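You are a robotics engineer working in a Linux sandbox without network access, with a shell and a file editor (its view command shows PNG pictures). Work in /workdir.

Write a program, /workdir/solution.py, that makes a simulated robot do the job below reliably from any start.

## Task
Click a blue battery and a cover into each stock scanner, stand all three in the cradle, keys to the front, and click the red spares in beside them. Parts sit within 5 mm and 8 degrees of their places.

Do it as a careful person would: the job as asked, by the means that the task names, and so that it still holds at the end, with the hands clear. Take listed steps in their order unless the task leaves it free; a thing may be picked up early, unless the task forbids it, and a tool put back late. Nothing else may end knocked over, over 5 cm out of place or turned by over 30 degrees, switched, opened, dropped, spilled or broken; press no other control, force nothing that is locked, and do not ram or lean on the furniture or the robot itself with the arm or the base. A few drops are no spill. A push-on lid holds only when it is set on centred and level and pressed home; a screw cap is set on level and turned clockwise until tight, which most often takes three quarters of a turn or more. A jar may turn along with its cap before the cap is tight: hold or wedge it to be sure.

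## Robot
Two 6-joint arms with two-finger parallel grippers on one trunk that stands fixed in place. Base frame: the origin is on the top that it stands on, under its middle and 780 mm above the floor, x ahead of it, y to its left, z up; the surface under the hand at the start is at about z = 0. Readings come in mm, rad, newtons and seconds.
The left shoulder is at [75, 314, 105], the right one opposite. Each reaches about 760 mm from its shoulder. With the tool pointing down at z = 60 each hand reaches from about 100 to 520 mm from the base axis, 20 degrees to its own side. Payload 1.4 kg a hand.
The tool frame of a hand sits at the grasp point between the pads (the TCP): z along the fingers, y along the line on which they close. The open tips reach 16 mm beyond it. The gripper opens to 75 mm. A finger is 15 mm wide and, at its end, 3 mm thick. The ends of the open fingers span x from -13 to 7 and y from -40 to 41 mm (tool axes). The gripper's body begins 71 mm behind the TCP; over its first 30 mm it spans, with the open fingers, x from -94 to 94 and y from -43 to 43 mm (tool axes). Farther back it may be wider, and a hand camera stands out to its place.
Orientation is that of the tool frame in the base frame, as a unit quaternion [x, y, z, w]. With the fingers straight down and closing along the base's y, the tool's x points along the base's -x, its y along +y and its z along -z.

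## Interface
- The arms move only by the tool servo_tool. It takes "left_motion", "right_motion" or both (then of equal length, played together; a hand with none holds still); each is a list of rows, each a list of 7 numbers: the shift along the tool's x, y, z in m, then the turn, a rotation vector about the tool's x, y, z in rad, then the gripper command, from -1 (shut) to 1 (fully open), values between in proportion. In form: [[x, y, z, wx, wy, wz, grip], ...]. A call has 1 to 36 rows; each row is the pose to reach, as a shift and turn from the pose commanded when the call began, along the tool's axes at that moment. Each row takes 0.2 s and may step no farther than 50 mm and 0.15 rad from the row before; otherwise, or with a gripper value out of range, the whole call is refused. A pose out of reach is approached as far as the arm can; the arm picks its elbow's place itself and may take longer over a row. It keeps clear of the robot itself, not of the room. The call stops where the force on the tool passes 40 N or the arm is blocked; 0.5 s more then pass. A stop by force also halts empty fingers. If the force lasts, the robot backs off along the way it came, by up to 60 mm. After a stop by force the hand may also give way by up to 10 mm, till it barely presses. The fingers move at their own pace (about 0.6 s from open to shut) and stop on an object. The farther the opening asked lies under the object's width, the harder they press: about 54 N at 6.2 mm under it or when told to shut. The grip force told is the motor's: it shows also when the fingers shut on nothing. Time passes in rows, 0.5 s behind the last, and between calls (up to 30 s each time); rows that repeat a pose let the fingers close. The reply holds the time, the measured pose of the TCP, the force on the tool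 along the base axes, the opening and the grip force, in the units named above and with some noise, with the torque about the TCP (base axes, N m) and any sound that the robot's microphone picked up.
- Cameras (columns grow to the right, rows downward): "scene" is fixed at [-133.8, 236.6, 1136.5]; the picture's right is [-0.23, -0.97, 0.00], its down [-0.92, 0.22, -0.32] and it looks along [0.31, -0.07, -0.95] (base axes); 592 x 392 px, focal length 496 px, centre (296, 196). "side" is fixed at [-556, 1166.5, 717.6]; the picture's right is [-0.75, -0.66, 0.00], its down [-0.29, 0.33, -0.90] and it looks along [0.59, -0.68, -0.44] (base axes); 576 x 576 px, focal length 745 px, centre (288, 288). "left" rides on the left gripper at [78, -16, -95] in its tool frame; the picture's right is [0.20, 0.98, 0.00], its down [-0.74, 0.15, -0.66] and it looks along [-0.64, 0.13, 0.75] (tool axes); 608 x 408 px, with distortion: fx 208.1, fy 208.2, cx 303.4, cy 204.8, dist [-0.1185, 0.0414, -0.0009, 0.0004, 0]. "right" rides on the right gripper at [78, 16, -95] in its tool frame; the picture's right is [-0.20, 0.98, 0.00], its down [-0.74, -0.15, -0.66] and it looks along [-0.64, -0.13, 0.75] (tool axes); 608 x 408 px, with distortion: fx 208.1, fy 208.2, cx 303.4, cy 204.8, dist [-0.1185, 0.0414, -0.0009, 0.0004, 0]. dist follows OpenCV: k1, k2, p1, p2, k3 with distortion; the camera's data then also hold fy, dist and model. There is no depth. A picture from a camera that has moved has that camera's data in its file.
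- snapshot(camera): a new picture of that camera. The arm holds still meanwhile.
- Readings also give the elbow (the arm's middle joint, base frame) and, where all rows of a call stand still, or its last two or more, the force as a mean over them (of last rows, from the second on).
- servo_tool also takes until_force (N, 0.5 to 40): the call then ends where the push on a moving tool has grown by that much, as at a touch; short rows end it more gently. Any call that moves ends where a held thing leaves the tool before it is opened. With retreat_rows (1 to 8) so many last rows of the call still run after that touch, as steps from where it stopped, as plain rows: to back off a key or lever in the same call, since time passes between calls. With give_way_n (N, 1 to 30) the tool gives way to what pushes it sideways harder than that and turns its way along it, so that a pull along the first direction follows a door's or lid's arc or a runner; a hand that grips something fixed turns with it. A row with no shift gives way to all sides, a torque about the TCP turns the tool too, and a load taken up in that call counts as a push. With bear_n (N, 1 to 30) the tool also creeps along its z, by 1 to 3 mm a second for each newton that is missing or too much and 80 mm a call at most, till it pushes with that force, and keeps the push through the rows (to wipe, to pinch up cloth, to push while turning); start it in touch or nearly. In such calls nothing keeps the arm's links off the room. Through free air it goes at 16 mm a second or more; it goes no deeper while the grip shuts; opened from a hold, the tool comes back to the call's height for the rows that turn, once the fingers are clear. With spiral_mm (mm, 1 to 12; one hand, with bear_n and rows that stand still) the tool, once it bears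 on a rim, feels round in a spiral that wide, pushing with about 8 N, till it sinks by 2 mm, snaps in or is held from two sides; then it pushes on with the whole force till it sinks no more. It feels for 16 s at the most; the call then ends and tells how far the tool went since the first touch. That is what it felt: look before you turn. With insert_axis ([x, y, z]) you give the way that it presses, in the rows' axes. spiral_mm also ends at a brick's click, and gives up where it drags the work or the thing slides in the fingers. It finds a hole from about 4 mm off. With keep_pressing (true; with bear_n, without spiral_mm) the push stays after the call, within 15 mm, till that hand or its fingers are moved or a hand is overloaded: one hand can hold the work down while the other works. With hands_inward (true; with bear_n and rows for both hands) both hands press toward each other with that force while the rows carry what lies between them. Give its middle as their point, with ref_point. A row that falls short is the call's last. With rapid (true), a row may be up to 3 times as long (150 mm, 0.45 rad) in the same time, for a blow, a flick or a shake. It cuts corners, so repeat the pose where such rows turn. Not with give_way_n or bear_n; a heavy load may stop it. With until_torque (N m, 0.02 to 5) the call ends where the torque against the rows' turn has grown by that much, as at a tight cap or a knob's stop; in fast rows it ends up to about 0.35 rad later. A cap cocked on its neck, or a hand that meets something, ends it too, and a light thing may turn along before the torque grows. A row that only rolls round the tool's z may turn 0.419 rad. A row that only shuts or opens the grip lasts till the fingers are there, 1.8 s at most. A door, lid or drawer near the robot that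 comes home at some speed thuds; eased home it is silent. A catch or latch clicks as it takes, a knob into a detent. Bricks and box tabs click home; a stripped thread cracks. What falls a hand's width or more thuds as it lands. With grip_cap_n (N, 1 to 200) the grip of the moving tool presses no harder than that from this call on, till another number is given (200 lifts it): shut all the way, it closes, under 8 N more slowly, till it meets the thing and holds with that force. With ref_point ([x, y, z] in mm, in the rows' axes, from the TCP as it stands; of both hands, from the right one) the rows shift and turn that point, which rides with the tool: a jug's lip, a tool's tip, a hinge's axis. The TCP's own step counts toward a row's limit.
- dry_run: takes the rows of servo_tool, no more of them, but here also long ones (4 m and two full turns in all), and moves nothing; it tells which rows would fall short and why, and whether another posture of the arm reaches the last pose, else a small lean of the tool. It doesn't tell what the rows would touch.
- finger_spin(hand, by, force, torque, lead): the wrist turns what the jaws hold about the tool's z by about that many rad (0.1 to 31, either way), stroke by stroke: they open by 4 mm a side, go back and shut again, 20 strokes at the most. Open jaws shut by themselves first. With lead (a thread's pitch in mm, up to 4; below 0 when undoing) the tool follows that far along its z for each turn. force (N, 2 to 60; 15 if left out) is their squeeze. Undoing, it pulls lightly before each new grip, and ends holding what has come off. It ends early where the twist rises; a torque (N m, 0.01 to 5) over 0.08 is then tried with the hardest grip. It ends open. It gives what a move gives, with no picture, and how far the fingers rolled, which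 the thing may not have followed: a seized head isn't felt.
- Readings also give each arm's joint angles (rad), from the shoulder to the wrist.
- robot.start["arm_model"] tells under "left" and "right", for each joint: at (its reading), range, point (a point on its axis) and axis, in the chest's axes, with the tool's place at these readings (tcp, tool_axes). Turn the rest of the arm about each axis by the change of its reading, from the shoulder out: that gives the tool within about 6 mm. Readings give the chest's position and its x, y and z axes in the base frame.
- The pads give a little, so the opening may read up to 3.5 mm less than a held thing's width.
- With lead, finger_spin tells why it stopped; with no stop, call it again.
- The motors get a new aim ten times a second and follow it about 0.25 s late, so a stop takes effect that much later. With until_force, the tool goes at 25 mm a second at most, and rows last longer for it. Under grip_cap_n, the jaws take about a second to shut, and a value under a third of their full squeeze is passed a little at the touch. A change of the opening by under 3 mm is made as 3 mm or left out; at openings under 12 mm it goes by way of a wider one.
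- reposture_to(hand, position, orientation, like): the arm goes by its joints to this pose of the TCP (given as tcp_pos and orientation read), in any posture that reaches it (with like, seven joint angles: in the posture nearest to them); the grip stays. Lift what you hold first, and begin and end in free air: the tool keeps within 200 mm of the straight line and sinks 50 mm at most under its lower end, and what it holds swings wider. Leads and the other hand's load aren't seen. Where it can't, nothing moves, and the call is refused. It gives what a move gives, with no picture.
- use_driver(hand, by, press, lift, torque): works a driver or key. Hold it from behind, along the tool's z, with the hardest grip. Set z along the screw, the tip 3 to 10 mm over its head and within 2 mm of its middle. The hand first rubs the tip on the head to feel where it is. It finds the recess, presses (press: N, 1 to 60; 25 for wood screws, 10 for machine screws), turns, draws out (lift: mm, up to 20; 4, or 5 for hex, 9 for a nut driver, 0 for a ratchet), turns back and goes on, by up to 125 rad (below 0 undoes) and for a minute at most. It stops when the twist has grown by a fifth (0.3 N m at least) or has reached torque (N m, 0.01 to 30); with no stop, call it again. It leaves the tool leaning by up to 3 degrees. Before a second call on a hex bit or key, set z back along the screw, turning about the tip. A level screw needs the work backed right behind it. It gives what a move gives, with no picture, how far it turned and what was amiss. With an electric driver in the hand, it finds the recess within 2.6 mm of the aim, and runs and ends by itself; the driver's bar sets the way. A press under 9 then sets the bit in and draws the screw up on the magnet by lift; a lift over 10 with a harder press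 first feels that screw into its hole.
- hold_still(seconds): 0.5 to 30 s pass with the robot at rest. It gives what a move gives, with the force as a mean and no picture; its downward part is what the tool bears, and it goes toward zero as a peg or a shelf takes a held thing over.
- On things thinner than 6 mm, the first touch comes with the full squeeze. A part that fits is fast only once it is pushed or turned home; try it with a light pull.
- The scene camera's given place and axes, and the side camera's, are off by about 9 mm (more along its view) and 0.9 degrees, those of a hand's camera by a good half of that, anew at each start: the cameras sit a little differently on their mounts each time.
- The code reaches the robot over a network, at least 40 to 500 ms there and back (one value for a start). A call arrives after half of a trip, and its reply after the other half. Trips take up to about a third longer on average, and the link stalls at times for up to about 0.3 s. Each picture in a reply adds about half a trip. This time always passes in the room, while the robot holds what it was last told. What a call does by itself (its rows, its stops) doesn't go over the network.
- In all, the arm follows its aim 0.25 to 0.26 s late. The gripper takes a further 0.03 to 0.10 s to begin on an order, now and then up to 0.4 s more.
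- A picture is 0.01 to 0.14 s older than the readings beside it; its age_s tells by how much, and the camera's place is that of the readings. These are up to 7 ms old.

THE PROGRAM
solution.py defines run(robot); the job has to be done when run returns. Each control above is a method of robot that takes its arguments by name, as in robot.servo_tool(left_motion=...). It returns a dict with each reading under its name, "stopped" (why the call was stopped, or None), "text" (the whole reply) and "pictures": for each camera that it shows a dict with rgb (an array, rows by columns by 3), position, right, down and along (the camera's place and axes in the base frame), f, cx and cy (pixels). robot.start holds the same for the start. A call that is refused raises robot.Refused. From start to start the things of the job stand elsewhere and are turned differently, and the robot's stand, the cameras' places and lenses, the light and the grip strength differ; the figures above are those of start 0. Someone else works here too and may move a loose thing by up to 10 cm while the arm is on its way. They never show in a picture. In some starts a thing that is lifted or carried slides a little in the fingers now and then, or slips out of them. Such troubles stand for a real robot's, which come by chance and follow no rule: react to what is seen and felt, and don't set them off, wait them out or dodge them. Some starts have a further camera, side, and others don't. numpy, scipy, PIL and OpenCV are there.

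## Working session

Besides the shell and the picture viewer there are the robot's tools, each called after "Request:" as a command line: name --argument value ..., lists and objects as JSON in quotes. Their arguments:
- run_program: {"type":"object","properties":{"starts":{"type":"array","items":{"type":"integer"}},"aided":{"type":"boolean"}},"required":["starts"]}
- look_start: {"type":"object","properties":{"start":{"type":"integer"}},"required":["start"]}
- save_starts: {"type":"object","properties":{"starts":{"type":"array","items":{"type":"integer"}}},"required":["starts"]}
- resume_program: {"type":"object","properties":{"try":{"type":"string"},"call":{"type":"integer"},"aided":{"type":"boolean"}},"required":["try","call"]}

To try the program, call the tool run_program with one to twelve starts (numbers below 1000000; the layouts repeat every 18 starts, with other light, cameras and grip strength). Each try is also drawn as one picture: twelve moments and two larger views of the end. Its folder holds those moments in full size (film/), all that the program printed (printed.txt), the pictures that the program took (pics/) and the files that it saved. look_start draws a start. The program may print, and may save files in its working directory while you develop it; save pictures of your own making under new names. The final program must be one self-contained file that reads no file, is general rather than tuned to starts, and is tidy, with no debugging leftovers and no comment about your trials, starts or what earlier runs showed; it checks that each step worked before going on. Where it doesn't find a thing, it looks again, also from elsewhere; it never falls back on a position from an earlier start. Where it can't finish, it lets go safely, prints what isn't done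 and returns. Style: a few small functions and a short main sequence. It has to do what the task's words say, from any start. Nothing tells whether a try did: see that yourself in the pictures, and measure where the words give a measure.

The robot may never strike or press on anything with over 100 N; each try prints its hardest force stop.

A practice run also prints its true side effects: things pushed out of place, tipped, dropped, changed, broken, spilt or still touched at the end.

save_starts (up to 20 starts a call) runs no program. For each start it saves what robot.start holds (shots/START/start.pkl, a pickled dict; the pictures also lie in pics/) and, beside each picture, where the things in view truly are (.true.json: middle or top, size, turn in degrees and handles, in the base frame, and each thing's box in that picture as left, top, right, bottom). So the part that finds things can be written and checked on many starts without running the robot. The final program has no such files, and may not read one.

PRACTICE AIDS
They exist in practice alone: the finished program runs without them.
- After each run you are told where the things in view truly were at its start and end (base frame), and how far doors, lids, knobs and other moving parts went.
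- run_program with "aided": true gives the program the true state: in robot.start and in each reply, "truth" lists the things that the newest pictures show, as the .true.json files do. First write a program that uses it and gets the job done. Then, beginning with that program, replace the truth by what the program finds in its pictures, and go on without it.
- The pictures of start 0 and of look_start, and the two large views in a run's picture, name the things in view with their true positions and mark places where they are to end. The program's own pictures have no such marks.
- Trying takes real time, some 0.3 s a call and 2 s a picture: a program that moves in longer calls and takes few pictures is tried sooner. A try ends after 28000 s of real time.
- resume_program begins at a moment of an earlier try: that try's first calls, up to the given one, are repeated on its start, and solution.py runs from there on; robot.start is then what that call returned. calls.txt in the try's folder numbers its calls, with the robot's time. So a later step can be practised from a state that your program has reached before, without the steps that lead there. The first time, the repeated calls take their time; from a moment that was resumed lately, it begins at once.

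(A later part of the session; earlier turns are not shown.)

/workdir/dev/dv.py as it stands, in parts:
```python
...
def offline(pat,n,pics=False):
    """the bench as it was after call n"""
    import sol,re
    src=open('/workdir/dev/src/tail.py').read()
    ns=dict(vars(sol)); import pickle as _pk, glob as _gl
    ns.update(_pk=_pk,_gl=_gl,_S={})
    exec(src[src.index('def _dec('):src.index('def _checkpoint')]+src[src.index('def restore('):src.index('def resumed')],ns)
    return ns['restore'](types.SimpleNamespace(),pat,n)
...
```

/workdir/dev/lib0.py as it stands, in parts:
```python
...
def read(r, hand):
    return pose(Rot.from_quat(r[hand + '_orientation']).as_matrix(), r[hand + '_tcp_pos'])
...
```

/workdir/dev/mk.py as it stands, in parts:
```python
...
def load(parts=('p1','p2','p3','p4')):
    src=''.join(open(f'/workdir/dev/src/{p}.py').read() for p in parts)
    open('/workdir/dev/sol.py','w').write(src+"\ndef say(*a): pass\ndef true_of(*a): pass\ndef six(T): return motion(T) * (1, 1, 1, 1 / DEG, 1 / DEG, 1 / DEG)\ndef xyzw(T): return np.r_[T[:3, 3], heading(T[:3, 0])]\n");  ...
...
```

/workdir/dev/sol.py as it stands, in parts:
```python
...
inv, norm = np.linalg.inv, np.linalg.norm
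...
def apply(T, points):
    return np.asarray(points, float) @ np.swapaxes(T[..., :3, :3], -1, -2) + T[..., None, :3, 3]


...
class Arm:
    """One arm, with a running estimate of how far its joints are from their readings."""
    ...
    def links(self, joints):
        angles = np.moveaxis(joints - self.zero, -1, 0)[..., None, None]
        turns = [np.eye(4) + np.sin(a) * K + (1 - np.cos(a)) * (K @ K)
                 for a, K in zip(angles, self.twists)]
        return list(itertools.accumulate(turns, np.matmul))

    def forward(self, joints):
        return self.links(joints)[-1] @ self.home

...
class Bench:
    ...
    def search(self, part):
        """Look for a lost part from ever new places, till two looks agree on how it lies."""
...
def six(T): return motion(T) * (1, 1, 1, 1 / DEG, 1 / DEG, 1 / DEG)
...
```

```bash
cd /workdir/dev; cat src/tail.py; cat mk.py; cat dv.py; cat g.sh; cat ed.py
```

```text
# ================= dev instrumentation
import pickle as _pk, time as _tm, traceback as _tb
np.set_printoptions(suppress=True, precision=1, linewidth=220)
_LOG = []; _OUT = open('dev.txt', 'w'); _S = dict(n=0, truth=[], pic=None)
def say(*a):
    print('[%d]' % _S['n'], *a, file=_OUT, flush=True)
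class _Proxy:
    def __init__(s, robot):
        s._r = robot; s.start = robot.start; s.Refused = robot.Refused; _S['truth'] = robot.start.get('truth') or []
    def __getattr__(s, name):
        def call(**kw):
            _checkpoint(); _S['n'] += 1
            r = getattr(s._r, name)(**kw)
            if name == 'snapshot':
                _S['pic'] = (_S['n'], kw['camera'])
                if r.get('truth'): _S['truth'] = r['truth']
                if r.get('heard'): say('   heard in snapshot', r['heard'])
                _LOG.append(dict(n=_S['n'], name=name, kw=kw, truth=r.get('truth'), pic={k: v for k, v in r['pictures'][kw['camera']].items() if k != 'rgb'}))
            else:
                _LOG.append(dict(n=_S['n'], name=name, kw=kw, r={k: v for k, v in r.items() if k not in ('pictures', 'truth')}))
                extra = [l for l in r['text'].split('\n') if not l.startswith(('time_s', 'left_', 'right_', 'chest', 'left joints', 'right joints', 'stops so far'))]
                extra = [l.replace('the force on the tool changed by as much as was asked; the commanded pose now lies on the row\'s line, as far along as the tool got', 'TOUCH') for l in extra]
                opts = {k: v for k, v in kw.items() if 'motion' not in k and k != 'insert_axis'}
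                h = 'left' if 'left_motion' in kw else 'right'
                if extra or r.get('stopped') or opts:
                    say('   ', h, 't=%.0f' % r['time_s'], opts, 'p', r[h + '_tcp_pos'], 'F', r[h + '_ft_force'], 'w', r[h + '_width'], '|', ' / '.join(extra)[:400])
            return r
        return call
def six(T): return motion(T) * (1, 1, 1, 1 / DEG, 1 / DEG, 1 / DEG)
def xyzw(T): return np.r_[T[:3, 3], heading(T[:3, 0])]
def truth(*keys):
    return [(t['name'][-7:], t['centre'], t.get('yaw'), t.get('tilt')) for t in _S['truth'] if any(k in t['name'] for k in keys) and 'cradle' not in t['name']]
_NAMES = {'blue': 'scanner battery', 'red': 'spare battery', 'cover': 'battery cover', 'cradle': 'scanner cradle'}
def true_of(kind, T):
    name = _NAMES.get(kind.name.split()[0], 'stock scanner'); c = apply(T, [kind.size * Z / 2])[0]
    ts = [t for t in _S['truth'] if t['name'] == name]
    return min(ts, key=lambda t: norm(np.array(t['centre']) - c)) if ts else None
def true_offset(host, hand, seat):
    L = hand.tool @ hand.load.in_hand; a, b = true_of(host.kind, host.pose), true_of(hand.load.kind, L)
    if not (a and b): return
    yaw = a['yaw'] + 90; yaw += 180 * round((heading(host.pose[:3, 0]) - yaw) / 180)
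    H = flat((*a['centre'][:2], a['foot_top_z'][0]), yaw); h = 25 if hand.load.kind is CLOSED else hand.load.kind.size[2]
    est = apply(inv(host.pose) @ L, [h / 2 * Z])[0]; true = apply(inv(H), [b['centre']])[0]
    say('TRUE', hand.load.kind.name, 'true-est', true - est, 'tilt', b.get('tilt'), 'dyaw %.0f' % ((b['yaw'] - a['yaw'] + 45) % 90 - 45), 'est', six(inv(host.pose @ seat) @ L))
_fit = View.fit
def _logged_fit(self, edges, T, spread):
    out = _fit(self, edges, T, spread)
    name, look = next(((k, i) for k, v in globals().items() if isinstance(v, Kind) for i, e in enumerate(v.looks) if e is edges), (None, 0))
    if name or out.share > 0:
        _LOG.append(dict(n=_S['n'], name='fit', pic=_S['pic'], kind=name, look=look, edges=None if name else edges, T0=T, spread=spread, T=out.pose, cov=out.covariance, share=out.share))
    return out
View.fit = _logged_fit
_view = Hand.view
def _logged_view(self):
    v = _view(self)
    _LOG.append(dict(n=_S['n'], name='view', side=self.side, tool=self.tool, mount=self.mount, errors=self.errors.copy(), reply={k: x for k, x in self.reply.items() if k not in ('pictures', 'truth')}))
    return v
Hand.view = _logged_view
import copy as _cp, glob as _gl
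_STATES = {}; _init = Bench.__init__
def _bench_init(self, robot):
    _init(self, robot); _S['bench'] = self
Bench.__init__ = _bench_init
def _enc(v, b):
    if isinstance(v, Kind): return ('KIND', next(k for k, x in globals().items() if x is v))
    if isinstance(v, Part): return ('PART', b.parts.index(v)) if v in b.parts else None
    if isinstance(v, Arm): return ('HAND', b.hands.index(v))
    if isinstance(v, (list, tuple)): return [_enc(x, b) for x in v]
    if isinstance(v, np.ndarray): return np.float32(v) if v.size > 999 else v.copy()
    if isinstance(v, dict): return {k: _enc(x, b) for k, x in v.items() if k not in ('pictures', 'truth')}
    return v
def _dec(v, b):
    if isinstance(v, tuple) and len(v) == 2 and isinstance(v[0], str): return {'KIND': globals(), 'PART': b.parts, 'HAND': b.hands}[v[0]][v[1]]
    if isinstance(v, list): return [_dec(x, b) for x in v]
    if isinstance(v, np.ndarray) and v.dtype == np.float32: return np.float64(v)
    return v
def _checkpoint():
    b = _S.get('bench')
    if b is None: return
    skip = ('robot', 'finger_pictures', 'hands', 'parts', 'left', 'right', 'twists', 'limits', 'pivots', 'axes', 'zero', 'home', 'other', 'bench')
    d = lambda o: {k: _enc(v, b) for k, v in vars(o).items() if k not in skip}
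    _STATES[_S['n']] = dict(bench=d(b), hands=[d(h) for h in b.hands], parts=[d(p) for p in b.parts])
def restore(robot, pattern, n):
    L = _pk.load(open(sorted(_gl.glob('/workdir/runs/' + pattern + '/log.pkl'))[-1], 'rb')); st = L['states'][n]
    robot.start = _S['start'] = L['start']; _S['n'] = n
    b = Bench(robot); b.parts += [Part(None, None) for _ in st['parts']]
    for o, d in zip([b, *b.hands, *b.parts], [st['bench'], *st['hands'], *st['parts']]):
        vars(o).update({k: _dec(v, b) for k, v in d.items()})
    for h in b.hands: h.finger_pictures = [None] * 99
    b.left.reply = b.right.reply = max((h.reply for h in b.hands), key=lambda r: r['time_s'])
    return b
def resumed(robot, bench, steps):
    if not RESUME: return bench, steps
    b = restore(robot, *RESUME)
    return b, steps[-getattr(b, 'left_to_do', len(steps)):]
_arm_send = Arm.send; _DICE = np.random.default_rng()
def _stress_send(self, steps, **options):
    rate = STRESS.get(self.side[0] + self.load.kind.name[:2], 0) if self.load and not options and self.value('grip_force') > 5 else 0
    if rate and _S.get('dropped', 0) < STRESS['most'] and _DICE.random() < rate * (len(steps) + 1) / 60:
        k = _DICE.integers(len(steps)); steps = (list(steps) + [steps[-1]] * 3)[:k + 3]; _S['dropped'] = _S.get('dropped', 0) + 1
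        rows = [[*map(float, motion(step) * (1e-3, 1e-3, 1e-3, 1, 1, 1)), -1 if j < k else min(1, (self.span + 14) / 37.5 - 1)] for j, step in enumerate(steps)]
        say('INJECTED', self.load.kind.name, self.load.kind.middle(self.tool @ steps[k] @ self.load.in_hand))
        self.reply.update(self.robot.servo_tool(**{self.side + '_motion': rows})); return self.reply['stopped']
    return _arm_send(self, steps, **options)
Arm.send = _stress_send
_main = run
def run(robot):
    t0 = _tm.process_time()
    try:
        _main(_Proxy(robot))
    except BaseException:
        say(_tb.format_exc()); print(_tb.format_exc()[-600:])
    finally:
        say('cpu', _tm.process_time() - t0)
        _checkpoint(); st = dict(_S.get('start') or robot.start)
        st['pictures'] = {k: {a: x for a, x in p.items() if a != 'rgb'} for k, p in st.get('pictures', {}).items()}
        _pk.dump(dict(start=st, log=_LOG, states=_STATES), open('log.pkl', 'wb'))
import sys,re
def load(parts=('p1','p2','p3','p4')):
    src=''.join(open(f'/workdir/dev/src/{p}.py').read() for p in parts)
    open('/workdir/dev/sol.py','w').write(src+"\ndef say(*a): pass\ndef true_of(*a): pass\ndef six(T): return motion(T) * (1, 1, 1, 1 / DEG, 1 / DEG, 1 / DEG)\ndef xyzw(T): return np.r_[T[:3, 3], heading(T[:3, 0])]\n"); return src
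if __name__=='__main__':
    src=load(); a=sys.argv[1:]
    if a==['final']: src=''.join(l for l in src.splitlines(True) if not l.rstrip().endswith('# dev'))
    else: src+=open('/workdir/dev/src/tail.py').read()+'RESUME = %r\n'%((a[0]+'*',int(a[1])) if a else None,)
    if a!=['final']: src+='STRESS = %s\n'%__import__('os').environ.get('STRESS','{}')
    if len(a)>2: src+=open('/workdir/dev/'+a[2]).read()
    open('/workdir/solution.py','w').write(src)
import mk; mk.load()
from sol import *
import vis0,pickle,time,types
from vis0 import sheet
np.set_printoptions(suppress=True,precision=2,linewidth=200)
UPRIGHT=CLOSED
KIND={'stock scanner':EMPTY,'scanner battery':BATTERY,'spare battery':SPARE,'battery cover':COVER,'scanner cradle':CRADLE}
def tp(t): return flat((t['centre'][0],t['centre'][1],t['foot_top_z'][0]),t['yaw']+90)
def overlay(v,items,s=2,gain=1.5,raw=None):
    im=cv2.resize(np.clip((v.image if raw is None else raw)*gain,0,255).astype(np.uint8),None,fx=s,fy=s,interpolation=cv2.INTER_CUBIC)
    h=cv2.resize(v.hidden,None,fx=s,fy=s)>.5; im[h^cv2.erode(h.astype(np.uint8),np.ones((3,3))).astype(bool)]=(255,0,255)
    for (e,T),col in zip(items,[(0,255,0),(255,60,60),(0,200,255),(255,255,255)]*9):
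        for u in (v.lay_out(e,T)[1]+.5)*s-.5: cv2.circle(im,tuple(np.round(u*16).astype(int)),14,col,-1,cv2.LINE_AA,4)
    return im
import glob,json
from PIL import Image
def loadrun(pat):
    d=sorted(glob.glob('/workdir/runs/'+pat))[-1]; L=pickle.load(open(d+'/log.pkl','rb')); L['dir']=d; return L
def getview(L,n):
    e=next(e for e in L['log'] if e['n']==n and e['name']=='snapshot'); cam=e['kw']['camera']
    p=dict(e['pic'],rgb=np.array(Image.open(sorted((f for f in glob.glob(L['dir']+'/pics/*.png') if '/000_' not in f),key=lambda f:int(f.split('/')[-1].split('_')[0]))[snaps(L).index(n)-len(snaps(L))]).convert('RGB')))
    v=View(p); v.raw=p['rgb']; v.truth=e['truth']
    w=next((x for x in L['log'] if x['n']==n and x['name']=='view'),None)
    if w:
        v.tool,v.mount,v.side,v.info=w['tool'],w['mount'],w['side'],w
        for s in gripper_solids(w['reply'][cam+'_width']): v.hide(apply(inv(v.mount),s))
    return v
def snaps(L): return [e['n'] for e in L['log'] if e['name']=='snapshot']
def offline(pat,n,pics=False):
    """the bench as it was after call n"""
    import sol,re
    src=open('/workdir/dev/src/tail.py').read()
    ns=dict(vars(sol)); import pickle as _pk, glob as _gl
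    ns.update(_pk=_pk,_gl=_gl,_S={})
    exec(src[src.index('def _dec('):src.index('def _checkpoint')]+src[src.index('def restore('):src.index('def resumed')],ns)
    return ns['restore'](types.SimpleNamespace(),pat,n)
def why(b,hand,target,opening,*but):
    j,miss=hand.solve(target,reserve=.09); bx=b.obstacles(*but)[1:]
    c=[hand.clearance(j,[x],opening) for x in bx]; k=int(np.argmin(c))
    return 'miss %.1f'%miss,j.round(2),'room %.1f'%c[k],bx[k][0][:3,3].round(),bx[k][1]
def why(b,hand,target,opening,*but):
    j,miss=hand.solve(target,reserve=.09); bx=b.obstacles(*but); balls=hand.balls(opening)
    c=[hand.clearance(j,[x],balls) for x in bx]; k=int(np.argmin(c))
    d=distance(apply(target,balls[:,:3]),[bx[k]])-balls[:,3]
    return 'miss %.1f'%miss,j.round(1).tolist(),'room %.1f'%c[k],bx[k][0][:3,3].round().tolist(),'ball',int(d.argmin()),round(d.min())
#!/bin/bash
# g.sh RUN FROM TO : compact log
awk -v a=$2 -v b=$3 '{n=substr($1,2,length($1)-2)+0} n>=a && n<=b' /workdir/runs/$1/dev.txt | grep -v "^\[[0-9]*\]   obs [a-z]\|fallen?\|TRUE\|${4:-zzzz}" | cut -c1-${W:-190}
def sub(path, old, new, count=1):
    s=open(path).read()
    assert s.count(old)>=1, (path, old)
    open(path,'w').write(s.replace(old,new,count))
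p1,p2,p3,p4,tail=['/workdir/dev/src/%s.py'%k for k in ('p1','p2','p3','p4','tail')]
```

```bash
cd /workdir/dev; export PYTHONPATH=.:$PYTHONPATH; ls /workdir/runs | tail -14; grep -h "would meet" /workdir/runs/02[456]*/dev.txt | cut -c1-260 | head; cat > t54.py <<'E'
from dv import *
b=offline('026_start19*',5)
rows=[]
for d in sorted(glob.glob('/workdir/runs/02[56]*')):
    L=pickle.load(open(d+'/log.pkl','rb')); b=offline(d.split('/')[-1],5)
    for e in L['log']:
        if e['name']=='servo_tool':
            side='left' if 'left_motion' in e['kw'] else 'right'; h=b.left if side=='left' else b.right
            q=np.array(e['r'][side+'_joint angles'])[Arm.JOINTS]; ln=h.links(q)
            up=apply(ln[1],np.linspace(h.pivots[1],h.pivots[2],12)); up=np.r_[up,np.linspace(h.pivots[1]*(1,1,0),h.pivots[1],4)]
            cam=apply(h.forward(q),[(85,16 if side=='right' else -16,-100)])
            rows.append((q[1],norm(up-cam,axis=1).min(),'would meet' in e['r']['text'],d[-12:],e['n'],side,q.round(2)))
rows.sort(key=lambda r:r[1])
for r in rows[:30]: print('%.2f %.0f'%r[:2],*r[2:])
print(len(rows),np.percentile([r[0] for r in rows],[0,.2,.5,1,2,5]),np.percentile([r[1] for r in rows],[0,.2,.5,1,2,5]))
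print(b.left.limits, b.left.pivots)
E
timeout 300 python3 t54.py
```

```text
025_start8
025_start9
026_start18
026_start19
026_start20
026_start21
026_start22
026_start23
026_start24
026_start25
026_start26
026_start27
026_start28
026_start29
[365]     right t=838 {} p [207.4, -142.0, 64.6] F [-0.6, 0.5, -0.1] w 59.6 | right hand out of reach, approached as far as the arm can: row 3 (row 3: the arm would meet the robot's body; short by 7.0 mm and 0.0 rad)
[380]     right t=777 {} p [171.3, -121.3, 105.4] F [0.6, 0.2, -0.1] w 46.6 | right hand out of reach, approached as far as the arm can: row 13 (row 13: the arm would meet the robot's body; short by 4.0 mm and 0.017 rad)
[381]     right t=778 {} p [171.0, -121.2, 105.4] F [-0.2, -0.9, -0.8] w 46.6 | right hand out of reach, approached as far as the arm can: row 3 (row 3: the arm would meet the robot's body; short by 4.0 mm and 0.052 rad)
[382]     right t=779 {} p [170.7, -121.1, 105.1] F [0.3, -0.5, 0.3] w 46.6 | right hand out of reach, approached as far as the arm can: row 3 (row 3: the arm would meet the robot's body; short by 4.0 mm and 0.035 rad)
[805]     left t=1630 {} p [148.0, 257.8, 127.0] F [0.1, -0.9, 0.7] w 75.0 | left hand out of reach, approached as far as the arm can: row 14 (row 14: the arm would meet the robot's body; short by 5.0 mm and 0.017 rad)
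-0.68 47 True /026_start27 805 left [ 0.5  -0.68  2.25  1.4   1.57 -0.13]
-0.69 66 True /026_start23 381 right [ 0.75 -0.7   2.46  0.75  1.18 -0.22]
-0.69 66 True /026_start23 380 right [ 0.75 -0.7   2.46  0.75  1.18 -0.22]
-0.69 66 True /026_start23 382 right [ 0.76 -0.69  2.46  0.75  1.19 -0.2 ]
-0.18 72 False /026_start19 159 right [ 0.03 -0.18  2.37  0.96  1.57  0.13]
-0.19 72 False /026_start19 160 right [ 0.03 -0.19  2.38  0.95  1.57  0.13]
-0.19 73 False /026_start19 161 right [ 0.03 -0.19  2.37  0.95  1.57  0.13]
-0.60 75 False /026_start26 790 left [-0.4  -0.6   2.06  1.42  1.56 -0.1 ]
-0.56 76 False /026_start26 802 left [-0.52 -0.56  2.06  1.41  1.56 -0.09]
-0.21 77 False /026_start19 158 right [ 0.03 -0.21  2.31  1.05  1.57  0.13]
-0.58 78 False /026_start26 763 left [-0.47 -0.58  2.05  1.41  1.54 -0.11]
-0.19 78 False /026_start22 207 right [ 0.47 -0.19  2.38  0.99  1.51 -0.53]
-0.21 78 False /026_start19 157 right [ 0.02 -0.22  2.3   1.06  1.57  0.13]
-0.22 78 False /026_start19 155 right [ 0.03 -0.22  2.3   1.06  1.58  0.13]
-0.19 78 False /026_start22 206 right [ 0.47 -0.19  2.38  0.99  1.51 -0.54]
-0.20 79 False /026_start22 205 right [ 0.47 -0.2   2.37  1.01  1.51 -0.54]
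-0.21 79 False /026_start19 154 right [ 0.03 -0.21  2.29  1.06  1.58  0.14]
-0.22 79 False /026_start19 153 right [ 0.04 -0.22  2.29  1.07  1.57  0.14]
-0.23 81 False /026_start19 163 right [ 0.04 -0.23  2.26  1.1   1.57  0.14]
-0.60 83 False /026_start19 572 left [ 0.09 -0.6   1.98  1.5   1.56 -0.01]
-0.24 84 False /026_start19 150 right [ 0.04 -0.24  2.23  1.14  1.57  0.14]
-0.24 84 False /026_start19 151 right [ 0.04 -0.24  2.23  1.14  1.57  0.14]
-0.53 84 False /026_start19 548 left [ 0.05 -0.53  1.98  1.45  1.54 -0.12]
-0.43 85 False s/025_start8 151 right [ 0.34 -0.43  2.1   1.47  1.59  0.22]
-0.50 85 False /026_start29 708 left [ 0.6  -0.5   2.19  1.2   1.66  0.16]
-0.43 85 False s/025_start8 150 right [ 0.35 -0.43  2.09  1.47  1.59  0.22]
-0.22 85 False /026_start22 204 right [ 0.47 -0.22  2.31  1.09  1.51 -0.53]
-0.23 85 False /026_start22 199 right [ 0.46 -0.23  2.31  1.1   1.51 -0.54]
-0.23 86 False /026_start22 200 right [ 0.47 -0.23  2.3   1.1   1.51 -0.54]
-0.21 86 False /026_start22 203 right [ 0.47 -0.21  2.31  1.09  1.51 -0.54]
8938 [-0.77 -0.54 -0.48 -0.46 -0.43 -0.38] [ 47.16  80.63  92.78  98.65 105.2  119.01]
[[-2.58  3.02]
 [-1.54  2.06]
 [ 0.03  3.05]
 [-1.54  1.54]
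 [ 0.03  3.11]
 [-2.06  2.06]] [[ 60.3 299.9  64.1]
 [ 74.6 313.9 105. ]
 [ 89.  328.  368.3]
 [268.9 503.7 388.4]
 [297.4 531.5 314.6]
 [269.  504.3 279.1]]
```

```bash
cd /workdir/dev; export PYTHONPATH=.:$PYTHONPATH; cat > t55.py <<'E'
from dv import *
import re
for d in sorted(glob.glob('/workdir/runs/02[456]*')):
    L=pickle.load(open(d+'/log.pkl','rb')); tr=L['start'].get('truth') or []
    c=[t for t in tr if 'cradle' in t['name']]; k=[t for t in tr if 'leaf' in t['name'] or 'card' in t['name'] or 'kit' in t['name'] or 'instr' in t['name']]
    txt=open(d+'/dev.txt').read()
    m=re.findall(r'MAP (card|cradle) \[(.*?)\] (\S+)',txt)
    print(d[-11:],[(t['centre'],t['yaw']) for t in c[:1]],[(t['name'][:8],t['centre'],t.get('yaw')) for t in k[:1]],[(a,' '.join(b.split()),s) for a,b,s in m[:2]])
E
timeout 300 python3 t55.py | cut -c1-220
```

```text
/024_start0 [([243.0, 270.0, 30.0], -90.0)] [] [('cradle', '248.9 272.3 7.7 0.2', '0.94'), ('card', '327.9 265.6 4.8 1.6', '1.00')]
024_start10 [([243.0, 270.0, 30.0], -90.0)] [] [('cradle', '238.5 271.3 7.4 1.2', '0.92'), ('card', '306.6 244.4 5. 1.8', '1.00')]
024_start11 [([243.0, 270.0, 30.0], -90.0)] [] [('cradle', '256.2 268.8 8.6 -0.5', '0.97'), ('card', '342. 230.2 5.6 3.2', '1.00')]
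024_start12 [([243.0, 270.0, 30.0], -90.0)] [] [('cradle', '242.1 273.5 7.7 1.', '0.92'), ('card', '318.7 248.8 4.9 -2.', '1.00')]
/024_start5 [([243.0, 270.0, 30.0], -90.0)] [] [('cradle', '246.1 267.4 8.7 -0.2', '0.88'), ('card', '314. 248.3 5.6 -0.9', '1.00')]
/024_start7 [([243.0, 270.0, 30.0], -90.0)] [] [('cradle', '259.1 269.5 9.1 -0.1', '0.94'), ('card', '349.5 263.8 6.1 2.7', '0.90')]
/024_start8 [([243.0, 270.0, 30.0], -90.0)] [] [('cradle', '252.9 272.1 8.8 1.', '0.93'), ('card', '341.5 243.6 5.9 3.1', '1.00')]
/024_start9 [([243.0, 270.0, 30.0], -90.0)] [] [('cradle', '256. 267.6 8. -0.', '0.93'), ('card', '328.5 266.6 4.8 -0.1', '1.00')]
/025_start0 [([243.0, 270.0, 30.0], -90.0)] [] [('cradle', '248. 272.9 7.8 0.2', '0.95'), ('card', '326.9 266.2 5.1 1.6', '1.00')]
025_start10 [([243.0, 270.0, 30.0], -90.0)] [] [('cradle', '238.7 271.1 7.3 1.1', '0.95'), ('card', '306.8 243.7 4.8 1.7', '1.00')]
025_start11 [([243.0, 270.0, 30.0], -90.0)] [] [('cradle', '255.6 268.3 7.9 -0.7', '0.95'), ('card', '341.4 229.5 4.9 2.9', '1.00')]
/025_start2 [([243.0, 270.0, 30.0], -90.0)] [] [('cradle', '242.2 272.7 7.8 -0.1', '0.93'), ('card', '328.8 275.3 5. 0.1', '0.95')]
/025_start8 [([243.0, 270.0, 30.0], -90.0)] [] [('cradle', '252.7 272.7 8.7 1.', '0.95'), ('card', '341.6 244.4 5.6 3.', '1.00')]
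/025_start9 [([243.0, 270.0, 30.0], -90.0)] [] [('cradle', '250.8 269.2 9.6 0.6', '0.92'), ('card', '323.4 268.7 6.3 0.5', '1.00')]
026_start18 [([243.0, 270.0, 30.0], -90.0)] [] [('cradle', '247.9 272.6 7.2 0.4', '0.96'), ('card', '326.9 265.9 4.4 1.9', '1.00')]
026_start19 [([243.0, 220.0, 30.0], -90.0)] [('leaflet', [430.0, 224.0, 133.0], -89.0)] [('cradle', '242.6 221.7 7.8 -0.1', '0.87'), ('card', '332.3 222.9 5.5 1.3', '0.85')]
026_start20 [([243.0, 270.0, 30.0], -90.0)] [] [('cradle', '240.8 272.5 6.9 0.4', '0.91'), ('card', '327.2 275.5 4.6 0.6', '0.90')]
026_start21 [([243.0, 270.0, 30.0], -90.0)] [] [('cradle', '236. 271.2 7.9 0.7', '0.94'), ('card', '315.6 238.1 5.2 2.4', '1.00')]
026_start22 [([243.0, 270.0, 30.0], -90.0)] [] [('cradle', '240. 271.6 7.7 1.2', '0.94'), ('card', '333.2 264. 5.1 4.', '1.00')]
026_start23 [([243.0, 270.0, 30.0], -90.0)] [] [('cradle', '248. 268.8 7.1 -0.1', '0.93'), ('card', '316. 249.7 4.2 -0.9', '1.00')]
026_start24 [] [] [('cradle', '255.3 271.3 9.1 -1.1', '0.90'), ('card', '322.2 234.9 5.8 -0.4', '1.00')]
026_start25 [([243.0, 270.0, 30.0], -90.0)] [] [('cradle', '258.4 269.5 9.3 0.4', '0.96'), ('card', '348.8 264.1 6.3 3.3', '0.95')]
026_start26 [([243.0, 270.0, 30.0], -90.0)] [] [('cradle', '252.7 273.3 8.4 1.1', '0.93'), ('card', '341.3 244.9 5.3 3.1', '1.00')]
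026_start27 [([243.0, 270.0, 30.0], -90.0)] [] [('cradle', '252.3 269. 9.3 0.4', '0.95'), ('card', '324.9 268.6 6.1 0.4', '1.00')]
026_start28 [([243.0, 270.0, 30.0], -90.0)] [] [('cradle', '238.1 271.4 7.8 1.1', '0.93'), ('card', '306.5 243.7 5. 1.8', '1.00')]
026_start29 [([243.0, 270.0, 30.0], -90.0)] [] [('cradle', '256.7 269.1 7.1 0.3', '0.90'), ('card', '342.4 231.6 4.5 3.9', '0.85')]
```

```bash
cd /workdir/dev; grep -n "STEP add_spare\|STEP stand" /workdir/runs/026_start27/dev.txt | head -30; grep -n "TRUE red\|\] touch\|\] spiral\|\] pressed\|\] over\|\] take\|TROUBLE" /workdir/runs/026_start27/dev.txt | awk -F'[][]' '$2>880' | cut -c1-200 | head -70
```

```text
373:[437] STEP stand
400:[489] STEP stand
427:[535] STEP stand
454:[582] STEP add_spare
467:[598] STEP add_spare
471:[598] STEP add_spare
480:[607] STEP add_spare
510:[652] STEP add_spare
523:[669] STEP add_spare
578:[718] STEP add_spare
613:[760] STEP add_spare
637:[798] STEP add_spare
655:[804] STEP add_spare
657:[804] STEP add_spare
659:[804] STEP add_spare
661:[804] STEP add_spare
```

```bash
cd /workdir/dev; W=210 ./g.sh 026_start27 582 804 "inhand\|track\|  obs \|locate\|search\|again" | head -90; grep "TRUE red" /workdir/runs/026_start27/dev.txt | cut -c1-200
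```

```text
[582] stood 0.78 128 [-1.4  0.2  0.  -0.3  0.3 -0.1]
[582] STEP add_spare
[582] take right red spare [  0.   0.  27.   0. 180.   0.] 45.0
[592]     right t=1186 {'until_force': 12} p [303.3, -244.2, 35.8] F [0.3, -0.2, 0.0] w 44.6 | 
[593] grasp red spare [ 0.6  0.   0.  -0.   0.2 -0. ]
[597] no room at seat
[597] no room at seat
[597] TROUBLE the red spare does not click
[598] STEP add_spare
[598] no room at seat
[598] no room at seat
[598] TROUBLE the red spare does not click
[598] STEP add_spare
[598] no room at seat
[598] no room at seat
[598] TROUBLE the red spare does not click
[604]     right t=1205 {'until_force': 8} p [207.4, -24.5, 35.7] F [-0.3, -1.1, -1.2] w 33.3 | stopped in row 3 (right hand): TOUCH
[604] put [214.3 -14.3   9.3 -29.6] [  0.   0. 100.] [-0.2 -0.7 -1.  -0.  -0.   0. ]
[607] STEP add_spare
[607] take right red spare [  0.   0.  27.   0. 180.   0.] 45.0
[616]     right t=1220 {'until_force': 12} p [208.5, -24.7, 35.9] F [0.6, -0.5, 0.4] w 46.2 | 
[617] grasp red spare [ 0.2  0.2  0.7  0.4  0.1 -0.2]
[647] over [-0.3 -0.4  9.6 -0.2 -0.2  0.1]
[648]     right t=1273 {'until_force': 6} p [250.2, 107.3, 50.5] F [0.4, -0.1, -1.0] w 33.3 | stopped in row 3 (right hand): TOUCH
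[648] touch [0.4 1.  1.  0.2 0.2 0.1]
[649]     right t=1277 {'bear_n': 14} p [250.6, 106.6, 47.4] F [-1.1, 2.3, 13.9] w 33.3 | heard: snap
[649] pressed [-0.3  1.6 -1.8 -0.   0.7  0. ]
[652] STEP add_spare
[652] take right red spare [   0.     0.    28.8 -107.3  107.3   33.8] 67.0
[661]     right t=1298 {'until_force': 12} p [379.9, -159.5, 33.5] F [-0.3, 0.2, -0.9] w 67.2 | 
[662] grasp red spare [-0.5  0.2 -0.1  0.3 -0.  -0. ]
[666] INJECTED red spare [ 393.6 -151.2   51.4]
[667] TROUBLE the red spare is not in the fingers
[667] DROP right red spare [ 385.3 -131.    56.1]
[669] STEP add_spare
[673] FOUND red spare [ 396.8 -161.8   14.9] [-0.3 -4.  99.9] {'name': 'spare battery', 'centre': [381.0, -160.0, 18.0], 'size': [34.0, 56.0, 19.0], 'yaw': -85.0, 'tilt': 0, 'foot_top_z': [8.0, 27.0]}
[673] take right red spare [  0.    0.   28.8 107.3 107.3 -33.8] 67.0
[680]     right t=1331 {'until_force': 12} p [379.9, -158.2, 34.4] F [-1.1, -1.4, 1.1] w 67.0 | 
[683] grasp red spare [ 0.5 -0.6  0.4  0.3 -0.1 -0. ]
[709] over [-0.9  0.3  7.4 -0.1 -0.   0.3]
[710]     right t=1375 {'until_force': 6} p [249.7, 177.6, 50.6] F [-1.4, -2.1, 0.8] w 55.0 | stopped in row 2 (right hand): TOUCH
[710] touch [-0.4 -1.4  2.7 -0.3  0.  -0.1]
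[711]     right t=1392 {'bear_n': 8, 'spiral_mm': 4} p [246.9, 175.9, 48.4] F [1.8, -0.1, 6.6] w 55.0 | the right tool went since the first touch: [-1.9, -1.6, 1.6]
[711] spiral [ 0.8 -1.4  2.4 -4.   3.7  1.6]
[712]     right t=1395 {'bear_n': 14} p [246.1, 175.9, 47.0] F [3.2, -1.5, 12.3] w 55.0 | 
[712] pressed [ 1.5 -1.6  1.3 -4.7  4.   1.2]
[713]     right t=1412 {'bear_n': 10, 'spiral_mm': 3} p [245.9, 175.8, 47.6] F [2.6, -1.1, 7.1] w 55.0 | the right tool went since the first touch: [-0.3, -0.2, 0.1]
[713] spiral [ 1.6 -1.7  2.2 -5.1  4.2 -0.3]
[714]     right t=1416 {'bear_n': 22} p [245.1, 176.0, 43.6] F [3.9, -8.6, 23.4] w 55.0 | 
[714] pressed [ 2.2 -2.4 -1.3 -6.2  4.8 -0.5]
[715]     right t=1419 {'bear_n': 30} p [243.8, 173.8, 34.8] F [2.7, -14.2, 33.2] w 55.0 | 
[715] pressed [ 3.7 -0.3 -9.9 -6.6  4.5 -0.4]
[717] TROUBLE the red spare does not click
[718] STEP add_spare
[742] over [ 0.7  0.1  7.3 -0.1 -0.2  0.1]
[743]     right t=1458 {'until_force': 6} p [251.8, 175.6, 50.4] F [-0.2, -0.8, -0.8] w 55.0 | stopped in row 2 (right hand): TOUCH
[743] touch [-1.3 -3.   2.9 -1.1  0.2 -0. ]
[744]     right t=1475 {'bear_n': 8, 'spiral_mm': 4} p [248.0, 174.0, 43.2] F [2.8, 4.1, 6.3] w 55.0 | the right tool went since the first touch: [-1.4, -1.7, -2.2]
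[744] spiral [ 1.5 -3.7 -1.1 -7.3  2.6 -2.4]
[745]     right t=1478 {'bear_n': 14} p [247.5, 173.7, 41.8] F [1.8, 0.1, 13.1] w 55.0 | 
[745] pressed [ 1.9 -3.6 -2.2 -7.9  2.9 -2.5]
[746]     right t=1496 {'bear_n': 10, 'spiral_mm': 3} p [247.7, 172.9, 43.3] F [3.2, 4.5, 7.2] w 55.0 | the right tool went since the first touch: [-0.4, -0.4, 0.5]
[746] spiral [ 1.1 -2.9 -0.2 -8.4  4.  -3.6]
[747]     right t=1499 {'bear_n': 22} p [246.8, 173.8, 36.6] F [2.1, -6.1, 22.9] w 55.0 | 
[747] pressed [  2.3  -4.4  -6.3 -10.1   3.5  -3.2]
[748]     right t=1502 {'bear_n': 30} p [245.5, 172.3, 27.9] F [0.7, -13.7, 32.1] w 55.0 | 
[748] pressed [  3.9  -3.3 -14.5 -11.1   2.9  -3. ]
[750] TROUBLE the red spare does not click
[757]     right t=1524 {'until_force': 8} p [211.8, -23.4, 41.9] F [-0.1, -0.9, -0.7] w 55.0 | stopped in row 2 (right hand): TOUCH
[757] put [214.3 -14.3   9.3  60.4] [  0.   0. 100.] [ 0.2  0.1 10.8 -0.2  0.1  0. ]
[760] STEP add_spare
[760] take right red spare [   0.     0.    28.8 -107.3  107.3   33.8] 67.0
[774]     right t=1557 {'until_force': 12} p [193.1, -15.3, 39.9] F [-1.6, -0.9, 0.0] w 68.0 | 
[777] grasp red spare [-0.2 -0.3  0.5 -0.   0.1 -0.1]
[795] INJECTED red spare [254.6 185.2  42.8]
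[796] TROUBLE the red spare is not in the fingers
[796] DROP right red spare [254.1 186.   42.7]
[798] STEP add_spare
[804] FOUND red spare [264.8 105.8  10.1] [10.3 21.8 97.1] {'name': 'spare battery', 'centre': [242.0, 120.0, 30.0], 'size': [34.0, 56.0, 19.0], 'yaw': 90.0, 'tilt': 0, 'foot_top_z': [20.0, 39.0]}
[804] TROUBLE the red spare cannot be picked up
[804] STEP add_spare
[804] TROUBLE the red spare cannot be picked up
[804] STEP add_spare
[804] TROUBLE the red spare cannot be picked up
[804] STEP add_spare
[804] TROUBLE the red spare cannot be picked up
[804] STEP add_spare
[804] TROUBLE the red spare cannot be picked up
[804] STEP clear_away
[630] TRUE red spare true-est [ 0.1  0.9 -0.7] tilt 1 dyaw 0 est [ 1.2 -1.1 46.  -0.2 -0.5 -0. ]
[636] TRUE red spare true-est [ 0.4  1.4 -0.6] tilt 0 dyaw 0 est [-2.7  1.4 18.9  0.   0.3 -0.5]
[642] TRUE red spare true-est [ 0.4  1.4 -1.2] tilt 1 dyaw 0 est [-0.5 -0.6  9.5 -0.1 -0.3  0.1]
[695] TRUE red spare true-est [-0.4 -0.  -1. ] tilt 1 dyaw 0 est [ 1.6 -0.1 44.3 -0.1  0.   0.4]
[701] TRUE red spare true-est [-0.4 -0.5 -0.8] tilt 1 dyaw 0 est [-1.3  0.4 19.1 -0.3 -0.4 -0.1]
[704] TRUE red spare true-est [-0.3 -0.1 -0.6] tilt 1 dyaw 0 est [-1.3  0.8  9.9 -0.3  0.1 -0.2]
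[726] TRUE red spare true-est [-0.3 -0.2 -1.4] tilt 8 dyaw 1 est [-0.3  0.8 41.7  0.1 -0.1  0.4]
[731] TRUE red spare true-est [-0.6 -2.5  0.5] tilt 7 dyaw 0 est [-0.7 -0.8 16.8  4.7  0.9 -2.2]
[737] TRUE red spare true-est [ 0.2 -3.4  0.7] tilt 3 dyaw 3 est [ 0.1 -0.4  7.6 -0.2  0.6 -0.3]
[787] TRUE red spare true-est [-0.3  1.5 -1. ] tilt 1 dyaw -1 est [ 0.3 -0.6 44.3 -0.3  0.1 -0.3]
[793] TRUE red spare true-est [-0.4  1.7 -0.7] tilt 1 dyaw 0 est [-0.7  0.3 20.  -0.2  0.3  0.8]
```

```bash
cd /workdir/dev; cat > t56.py <<'E'
import re,glob,numpy as np
np.set_printoptions(suppress=True,precision=1,linewidth=200)
vec=lambda s: np.array([float(x) for x in re.search(r'\[([^\[\]]*)\]\s*$',s).group(1).split()])
out=[]
for d in sorted(glob.glob('/workdir/runs/02[56]*')):
    cur=None; kind=None; true=None
    for l in open(d+'/dev.txt'):
        if ' TRUE ' in l:
            kind=l.split('TRUE ')[1].split(' true')[0]; true=np.array([float(x) for x in re.search(r'true-est \[(.*?)\]',l).group(1).split()])
        if '] over ' in l: cur=dict(d=d[-11:],n=l.split(']')[0][1:],kind=kind,true=true,over=vec(l),ev=[]); out.append(cur)
        elif cur is not None:
            if '] touch ' in l: cur['touch']=vec(l)
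            elif '] spiral ' in l: cur['ev'].append('sp%.0f'%vec(l)[2])
            elif '] pressed ' in l: cur['ev'].append('pr%.0f'%vec(l)[2])
            elif 'heard: snap' in l: cur['ev'].append('SNAP')
            elif 'STEP' in l: cur=None
for k in ('blue battery','red spare','cover'):
    cs=[c for c in out if c['kind']==k and 'touch' in c]
    easy=[c for c in cs if 'SNAP' in c['ev'][:1] and c['touch'][2]<2.5]
    print(k,len(cs),'easy',len(easy),'drift sd',np.std([c['touch'][:3]-c['over'][:3] for c in cs],0),'mean',np.mean([c['touch'][:3] for c in easy],0),'true-est',np.mean([c['true'] for c in cs],0),np.std([c['true'] for c in cs],0))
    if k!='cover':
      for c in cs:
        if not any(c is e for e in easy): print('  ',c['d'],c['n'],c['over'][:3],c['touch'][:3],c['true'],' '.join(c['ev']))
cs=[c for c in out if c['kind']=='cover' and 'touch' in c]
import collections
print(collections.Counter(' '.join(re.sub(r'-?\d+','',e) for e in c['ev']) for c in cs))
E
python3 t56.py
```

```text
blue battery 54 easy 33 drift sd [0.7 0.6 1.8] mean [-0.2 -0.   0.3] true-est [0.2 0.4 0.4] [0.6 0.6 0.7]
   /025_start0 184 [ 0.2 -0.4  8.8] [ 0.9 -0.1  3.3] [0.3 1.  1.1] sp-0 pr-2 sp-2 pr-5 SNAP pr-9
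   025_start11 207 [-0.4 -0.   7.8] [ 0.4 -0.2 -0.3] [0.9 1.6 0.6] pr-2 sp-2 pr-3 SNAP pr-8
   /025_start2 189 [-0.   0.3  8.2] [-0.4  0.3  1. ] [-0.4  0.7 -0.3] pr-1 sp0 SNAP pr-2
   026_start18 254 [0.3 0.  8.3] [-0.5 -0.4  4.9] [1.  0.8 1.1] SNAP sp-1
   026_start18 358 [-0.3  0.1  7.7] [-0.5  0.1  5.1] [-1.9  0.4 -2.2] sp2 SNAP pr0
   026_start20 159 [-0.2 -0.1  8.4] [ 0.8 -0.7  1. ] [ 0.3 -0.   0.3] pr-2 sp-1 SNAP pr-3
   026_start21 140 [ 0.  -0.1  8.4] [-0.1  1.   0. ] [ 0.4 -0.6  0.6] pr-2 sp-1 SNAP pr-3
   026_start21 182 [-0.1 -0.5  8.6] [-0.2  0.1  2.7] [1.  0.3 1.8] sp-0 pr-3 sp-2 SNAP pr-6
   026_start22 231 [-0.4  0.4  7.8] [-1.2  0.5  4.3] [0.5 0.4 0.9] sp-1 pr-1 sp-1 SNAP pr-4
   026_start22 271 [-0.1  0.5  7.8] [0.3 0.2 3.8] [0.2 0.  0.9] sp-0 pr-2 sp-0 pr-3 pr-6
   026_start22 297 [1.  0.4 9.4] [ 2.1 -0.3  3.3] [0.6 0.5 0.8] sp1 pr0 sp-1 pr-3 SNAP pr-9
   026_start23 208 [ 0.3 -0.3  7.6] [ 0.5 -0.5  2.6] [0.1 0.2 1.3] sp-0 pr-2 sp-2 pr-3 pr-7
   026_start23 329 [-1.5  0.6  8.3] [-2.   0.2  5.3] [-0.4  1.8 -0.9] SNAP sp1
   026_start24 235 [ 0.1 -0.1  8.1] [0.5 0.4 0. ] [0.2 0.9 0.6] pr-2 sp-2 SNAP pr-3
   026_start25 154 [-0.6  0.2  7.3] [-1.2  0.5  2.7] [1.2 0.  2. ] sp-0 pr-2 sp-0 pr-3 pr-6
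   026_start25 252 [-0.9  0.8  6.8] [0.7 1.3 1.6] [-0.7  0.1 -0.7] pr-1 sp0 SNAP pr-2
   026_start25 295 [ 0.1 -0.4  8.1] [-0.5  1.2  0.9] [ 0.8  0.4 -0.4] pr-1 sp-0 SNAP pr-2
   026_start26 282 [0.1 0.2 7.5] [0.9 0.5 4. ] [-0.2 -0.1  0.4] SNAP sp-1
   026_start27 222 [-0.3  0.8  7.6] [-1.8  0.3  3.9] [1.3 0.4 1. ] SNAP sp-1
   026_start28 133 [0.  0.2 8.1] [ 0.3 -0.3  4.5] [ 0.6 -0.9  0.9] sp0 pr-0 sp-1 pr-3 SNAP pr-8
   026_start29 272 [0.1 0.4 8. ] [0.9 1.  5.4] [0.6 1.1 0.2] SNAP sp-0
red spare 26 easy 14 drift sd [1.  1.1 1.8] mean [-0.   0.1  1.1] true-est [-0.2  0.6 -0.7] [0.5 1.  1. ]
   025_start10 559 [-0.1 -0.2  7.9] [-0.9  0.3  3.8] [-1.2  1.6 -1.9] sp2 pr1 sp2 SNAP pr-1
   026_start19 753 [0.7 0.1 8.6] [-0.1  0.3  2.4] [-0.6  0.9 -1.3] pr0 sp1 SNAP pr-2
   026_start22 761 [-0.1 -0.3  7.7] [-1.5 -0.3  2.9] [-0.4  0.1 -2.1] sp2 pr1 sp1 SNAP pr-2
   026_start23 711 [-0.   0.5  8. ] [-0.1 -0.6  2.3] [ 0.1  1.4 -0.2] pr-1 sp0 SNAP pr-3
   026_start23 788 [0.3 0.2 7.6] [-0.4 -0.9  1.7] [-0.   0.4 -0.7] pr-1 sp-1 SNAP pr-4
   026_start25 905 [0.1 0.3 7.4] [ 0.2 -0.1  5.5] [-0.7 -0.6 -2.3] sp1 pr-0 sp1 pr-1 SNAP pr-10
   026_start26 924 [ 0.1 -0.8  7.2] [0.2 0.5 0.9] [-0.8  0.9 -0.3] pr-2 sp-1 SNAP pr-4
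   026_start26 984 [-0.  -0.5  8.6] [-1.6  0.3  7.7] [-0.7 -0.  -2.9] sp2 pr1 sp2 SNAP pr-2
   026_start27 709 [-0.9  0.3  7.4] [-0.4 -1.4  2.7] [-0.3 -0.1 -0.6] sp2 pr1 sp2 pr-1 pr-10
   026_start27 742 [0.7 0.1 7.3] [-1.3 -3.   2.9] [ 0.2 -3.4  0.7] sp-1 pr-2 sp-0 pr-6 pr-14
   026_start28 709 [-0.1 -0.3  7.9] [ 1.  -1.2  4.4] [-0.5  1.2 -1.7] sp1 SNAP pr-0
   026_start29 640 [-0.7 -0.6  9.9] [-1.4  1.3  5. ] [0.4 1.5 0. ] sp1 SNAP pr-0
cover 71 easy 24 drift sd [0.8 0.6 2. ] mean [-0.2  0.   0.8] true-est [-0.2  0.2  0.2] [1.2 0.6 2.1]
Counter({'pr sp pr pr': 21, 'SNAP pr': 18, 'pr sp SNAP pr': 13, 'SNAP': 7, 'sp pr sp pr pr': 5, 'sp pr sp SNAP pr': 4, 'sp SNAP pr': 2, 'pr sp pr pr SNAP': 1})
```

```bash
cd /workdir/dev; export PYTHONPATH=.:$PYTHONPATH; cat > t57.py <<'E'
from dv import *
for d in sorted(glob.glob('/workdir/runs/02[56]*')):
    L=pickle.load(open(d+'/log.pkl','rb')); ns=sorted(L['states']); rows=[]
    for n in ns:
        st=L['states'][n]; f=st['bench'].get('frame')
        cs=[p for p in st['parts'] if p['kind'][1]=='CRADLE' and p['share']]
        if f is not None and cs and st['bench'].get('left_to_do'): rows.append(six(inv(f)@max(cs,key=lambda p:p['share'])['pose'])[[0,1,2,5]])
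    rows=np.array(rows); print(d[-11:],rows.min(0).round(1),rows.max(0).round(1))
E
timeout 300 python3 t57.py
```

```text
/025_start0 [ 0.  -1.9 -0.7 -0.5] [2.8 0.4 0.2 0. ]
025_start10 [-0.  -0.7 -0.6 -0.7] [ 2.   2.8  2.3 -0. ]
025_start11 [-0.  -8.2 -2.4 -2.6] [5.6 0.  1.7 1. ]
/025_start2 [ 0.  -3.1 -0.5 -1.2] [2.6 0.  1.  0. ]
/025_start8 [-2.7 -0.6 -1.5 -0.4] [1.2 4.3 0.8 0.2]
/025_start9 [ 0.  -1.7 -1.  -0.4] [3.6 0.  0.  0. ]
026_start18 [ 0.  -2.  -1.  -0.4] [2.5 0.2 0.3 0.1]
026_start19 [-0.7 -2.4 -1.7 -0.5] [1.4 1.1 0.2 0.1]
026_start20 [ 0.  -0.3 -0.7 -0.3] [2.  1.  0.3 0. ]
026_start21 [-0.1 -1.  -0.4 -0.3] [2.6 2.  1.1 0. ]
026_start22 [-7.3  0.  -0.6 -0.1] [0.  7.  0.4 0.5]
026_start23 [ 0.  -1.7 -1.3 -1.6] [3.5 1.8 2.5 0. ]
026_start24 [ 0.  -6.5 -4.  -0.6] [ 5.2  0.   0.  -0. ]
026_start25 [ 0.  -1.3 -3.  -0.5] [2.4 6.4 0.  0.4]
026_start26 [-2.3 -0.7 -1.6 -0.4] [1.8 3.  0.  0.3]
026_start27 [ 0.  -1.7 -2.3 -0.3] [2.5 6.1 2.8 0.7]
026_start28 [-0.7 -1.2 -1.1 -0.6] [1.5 2.4 1.1 0. ]
026_start29 [ -2.  -12.7  -1.8  -4.3] [4.  0.  5.1 1.2]
```

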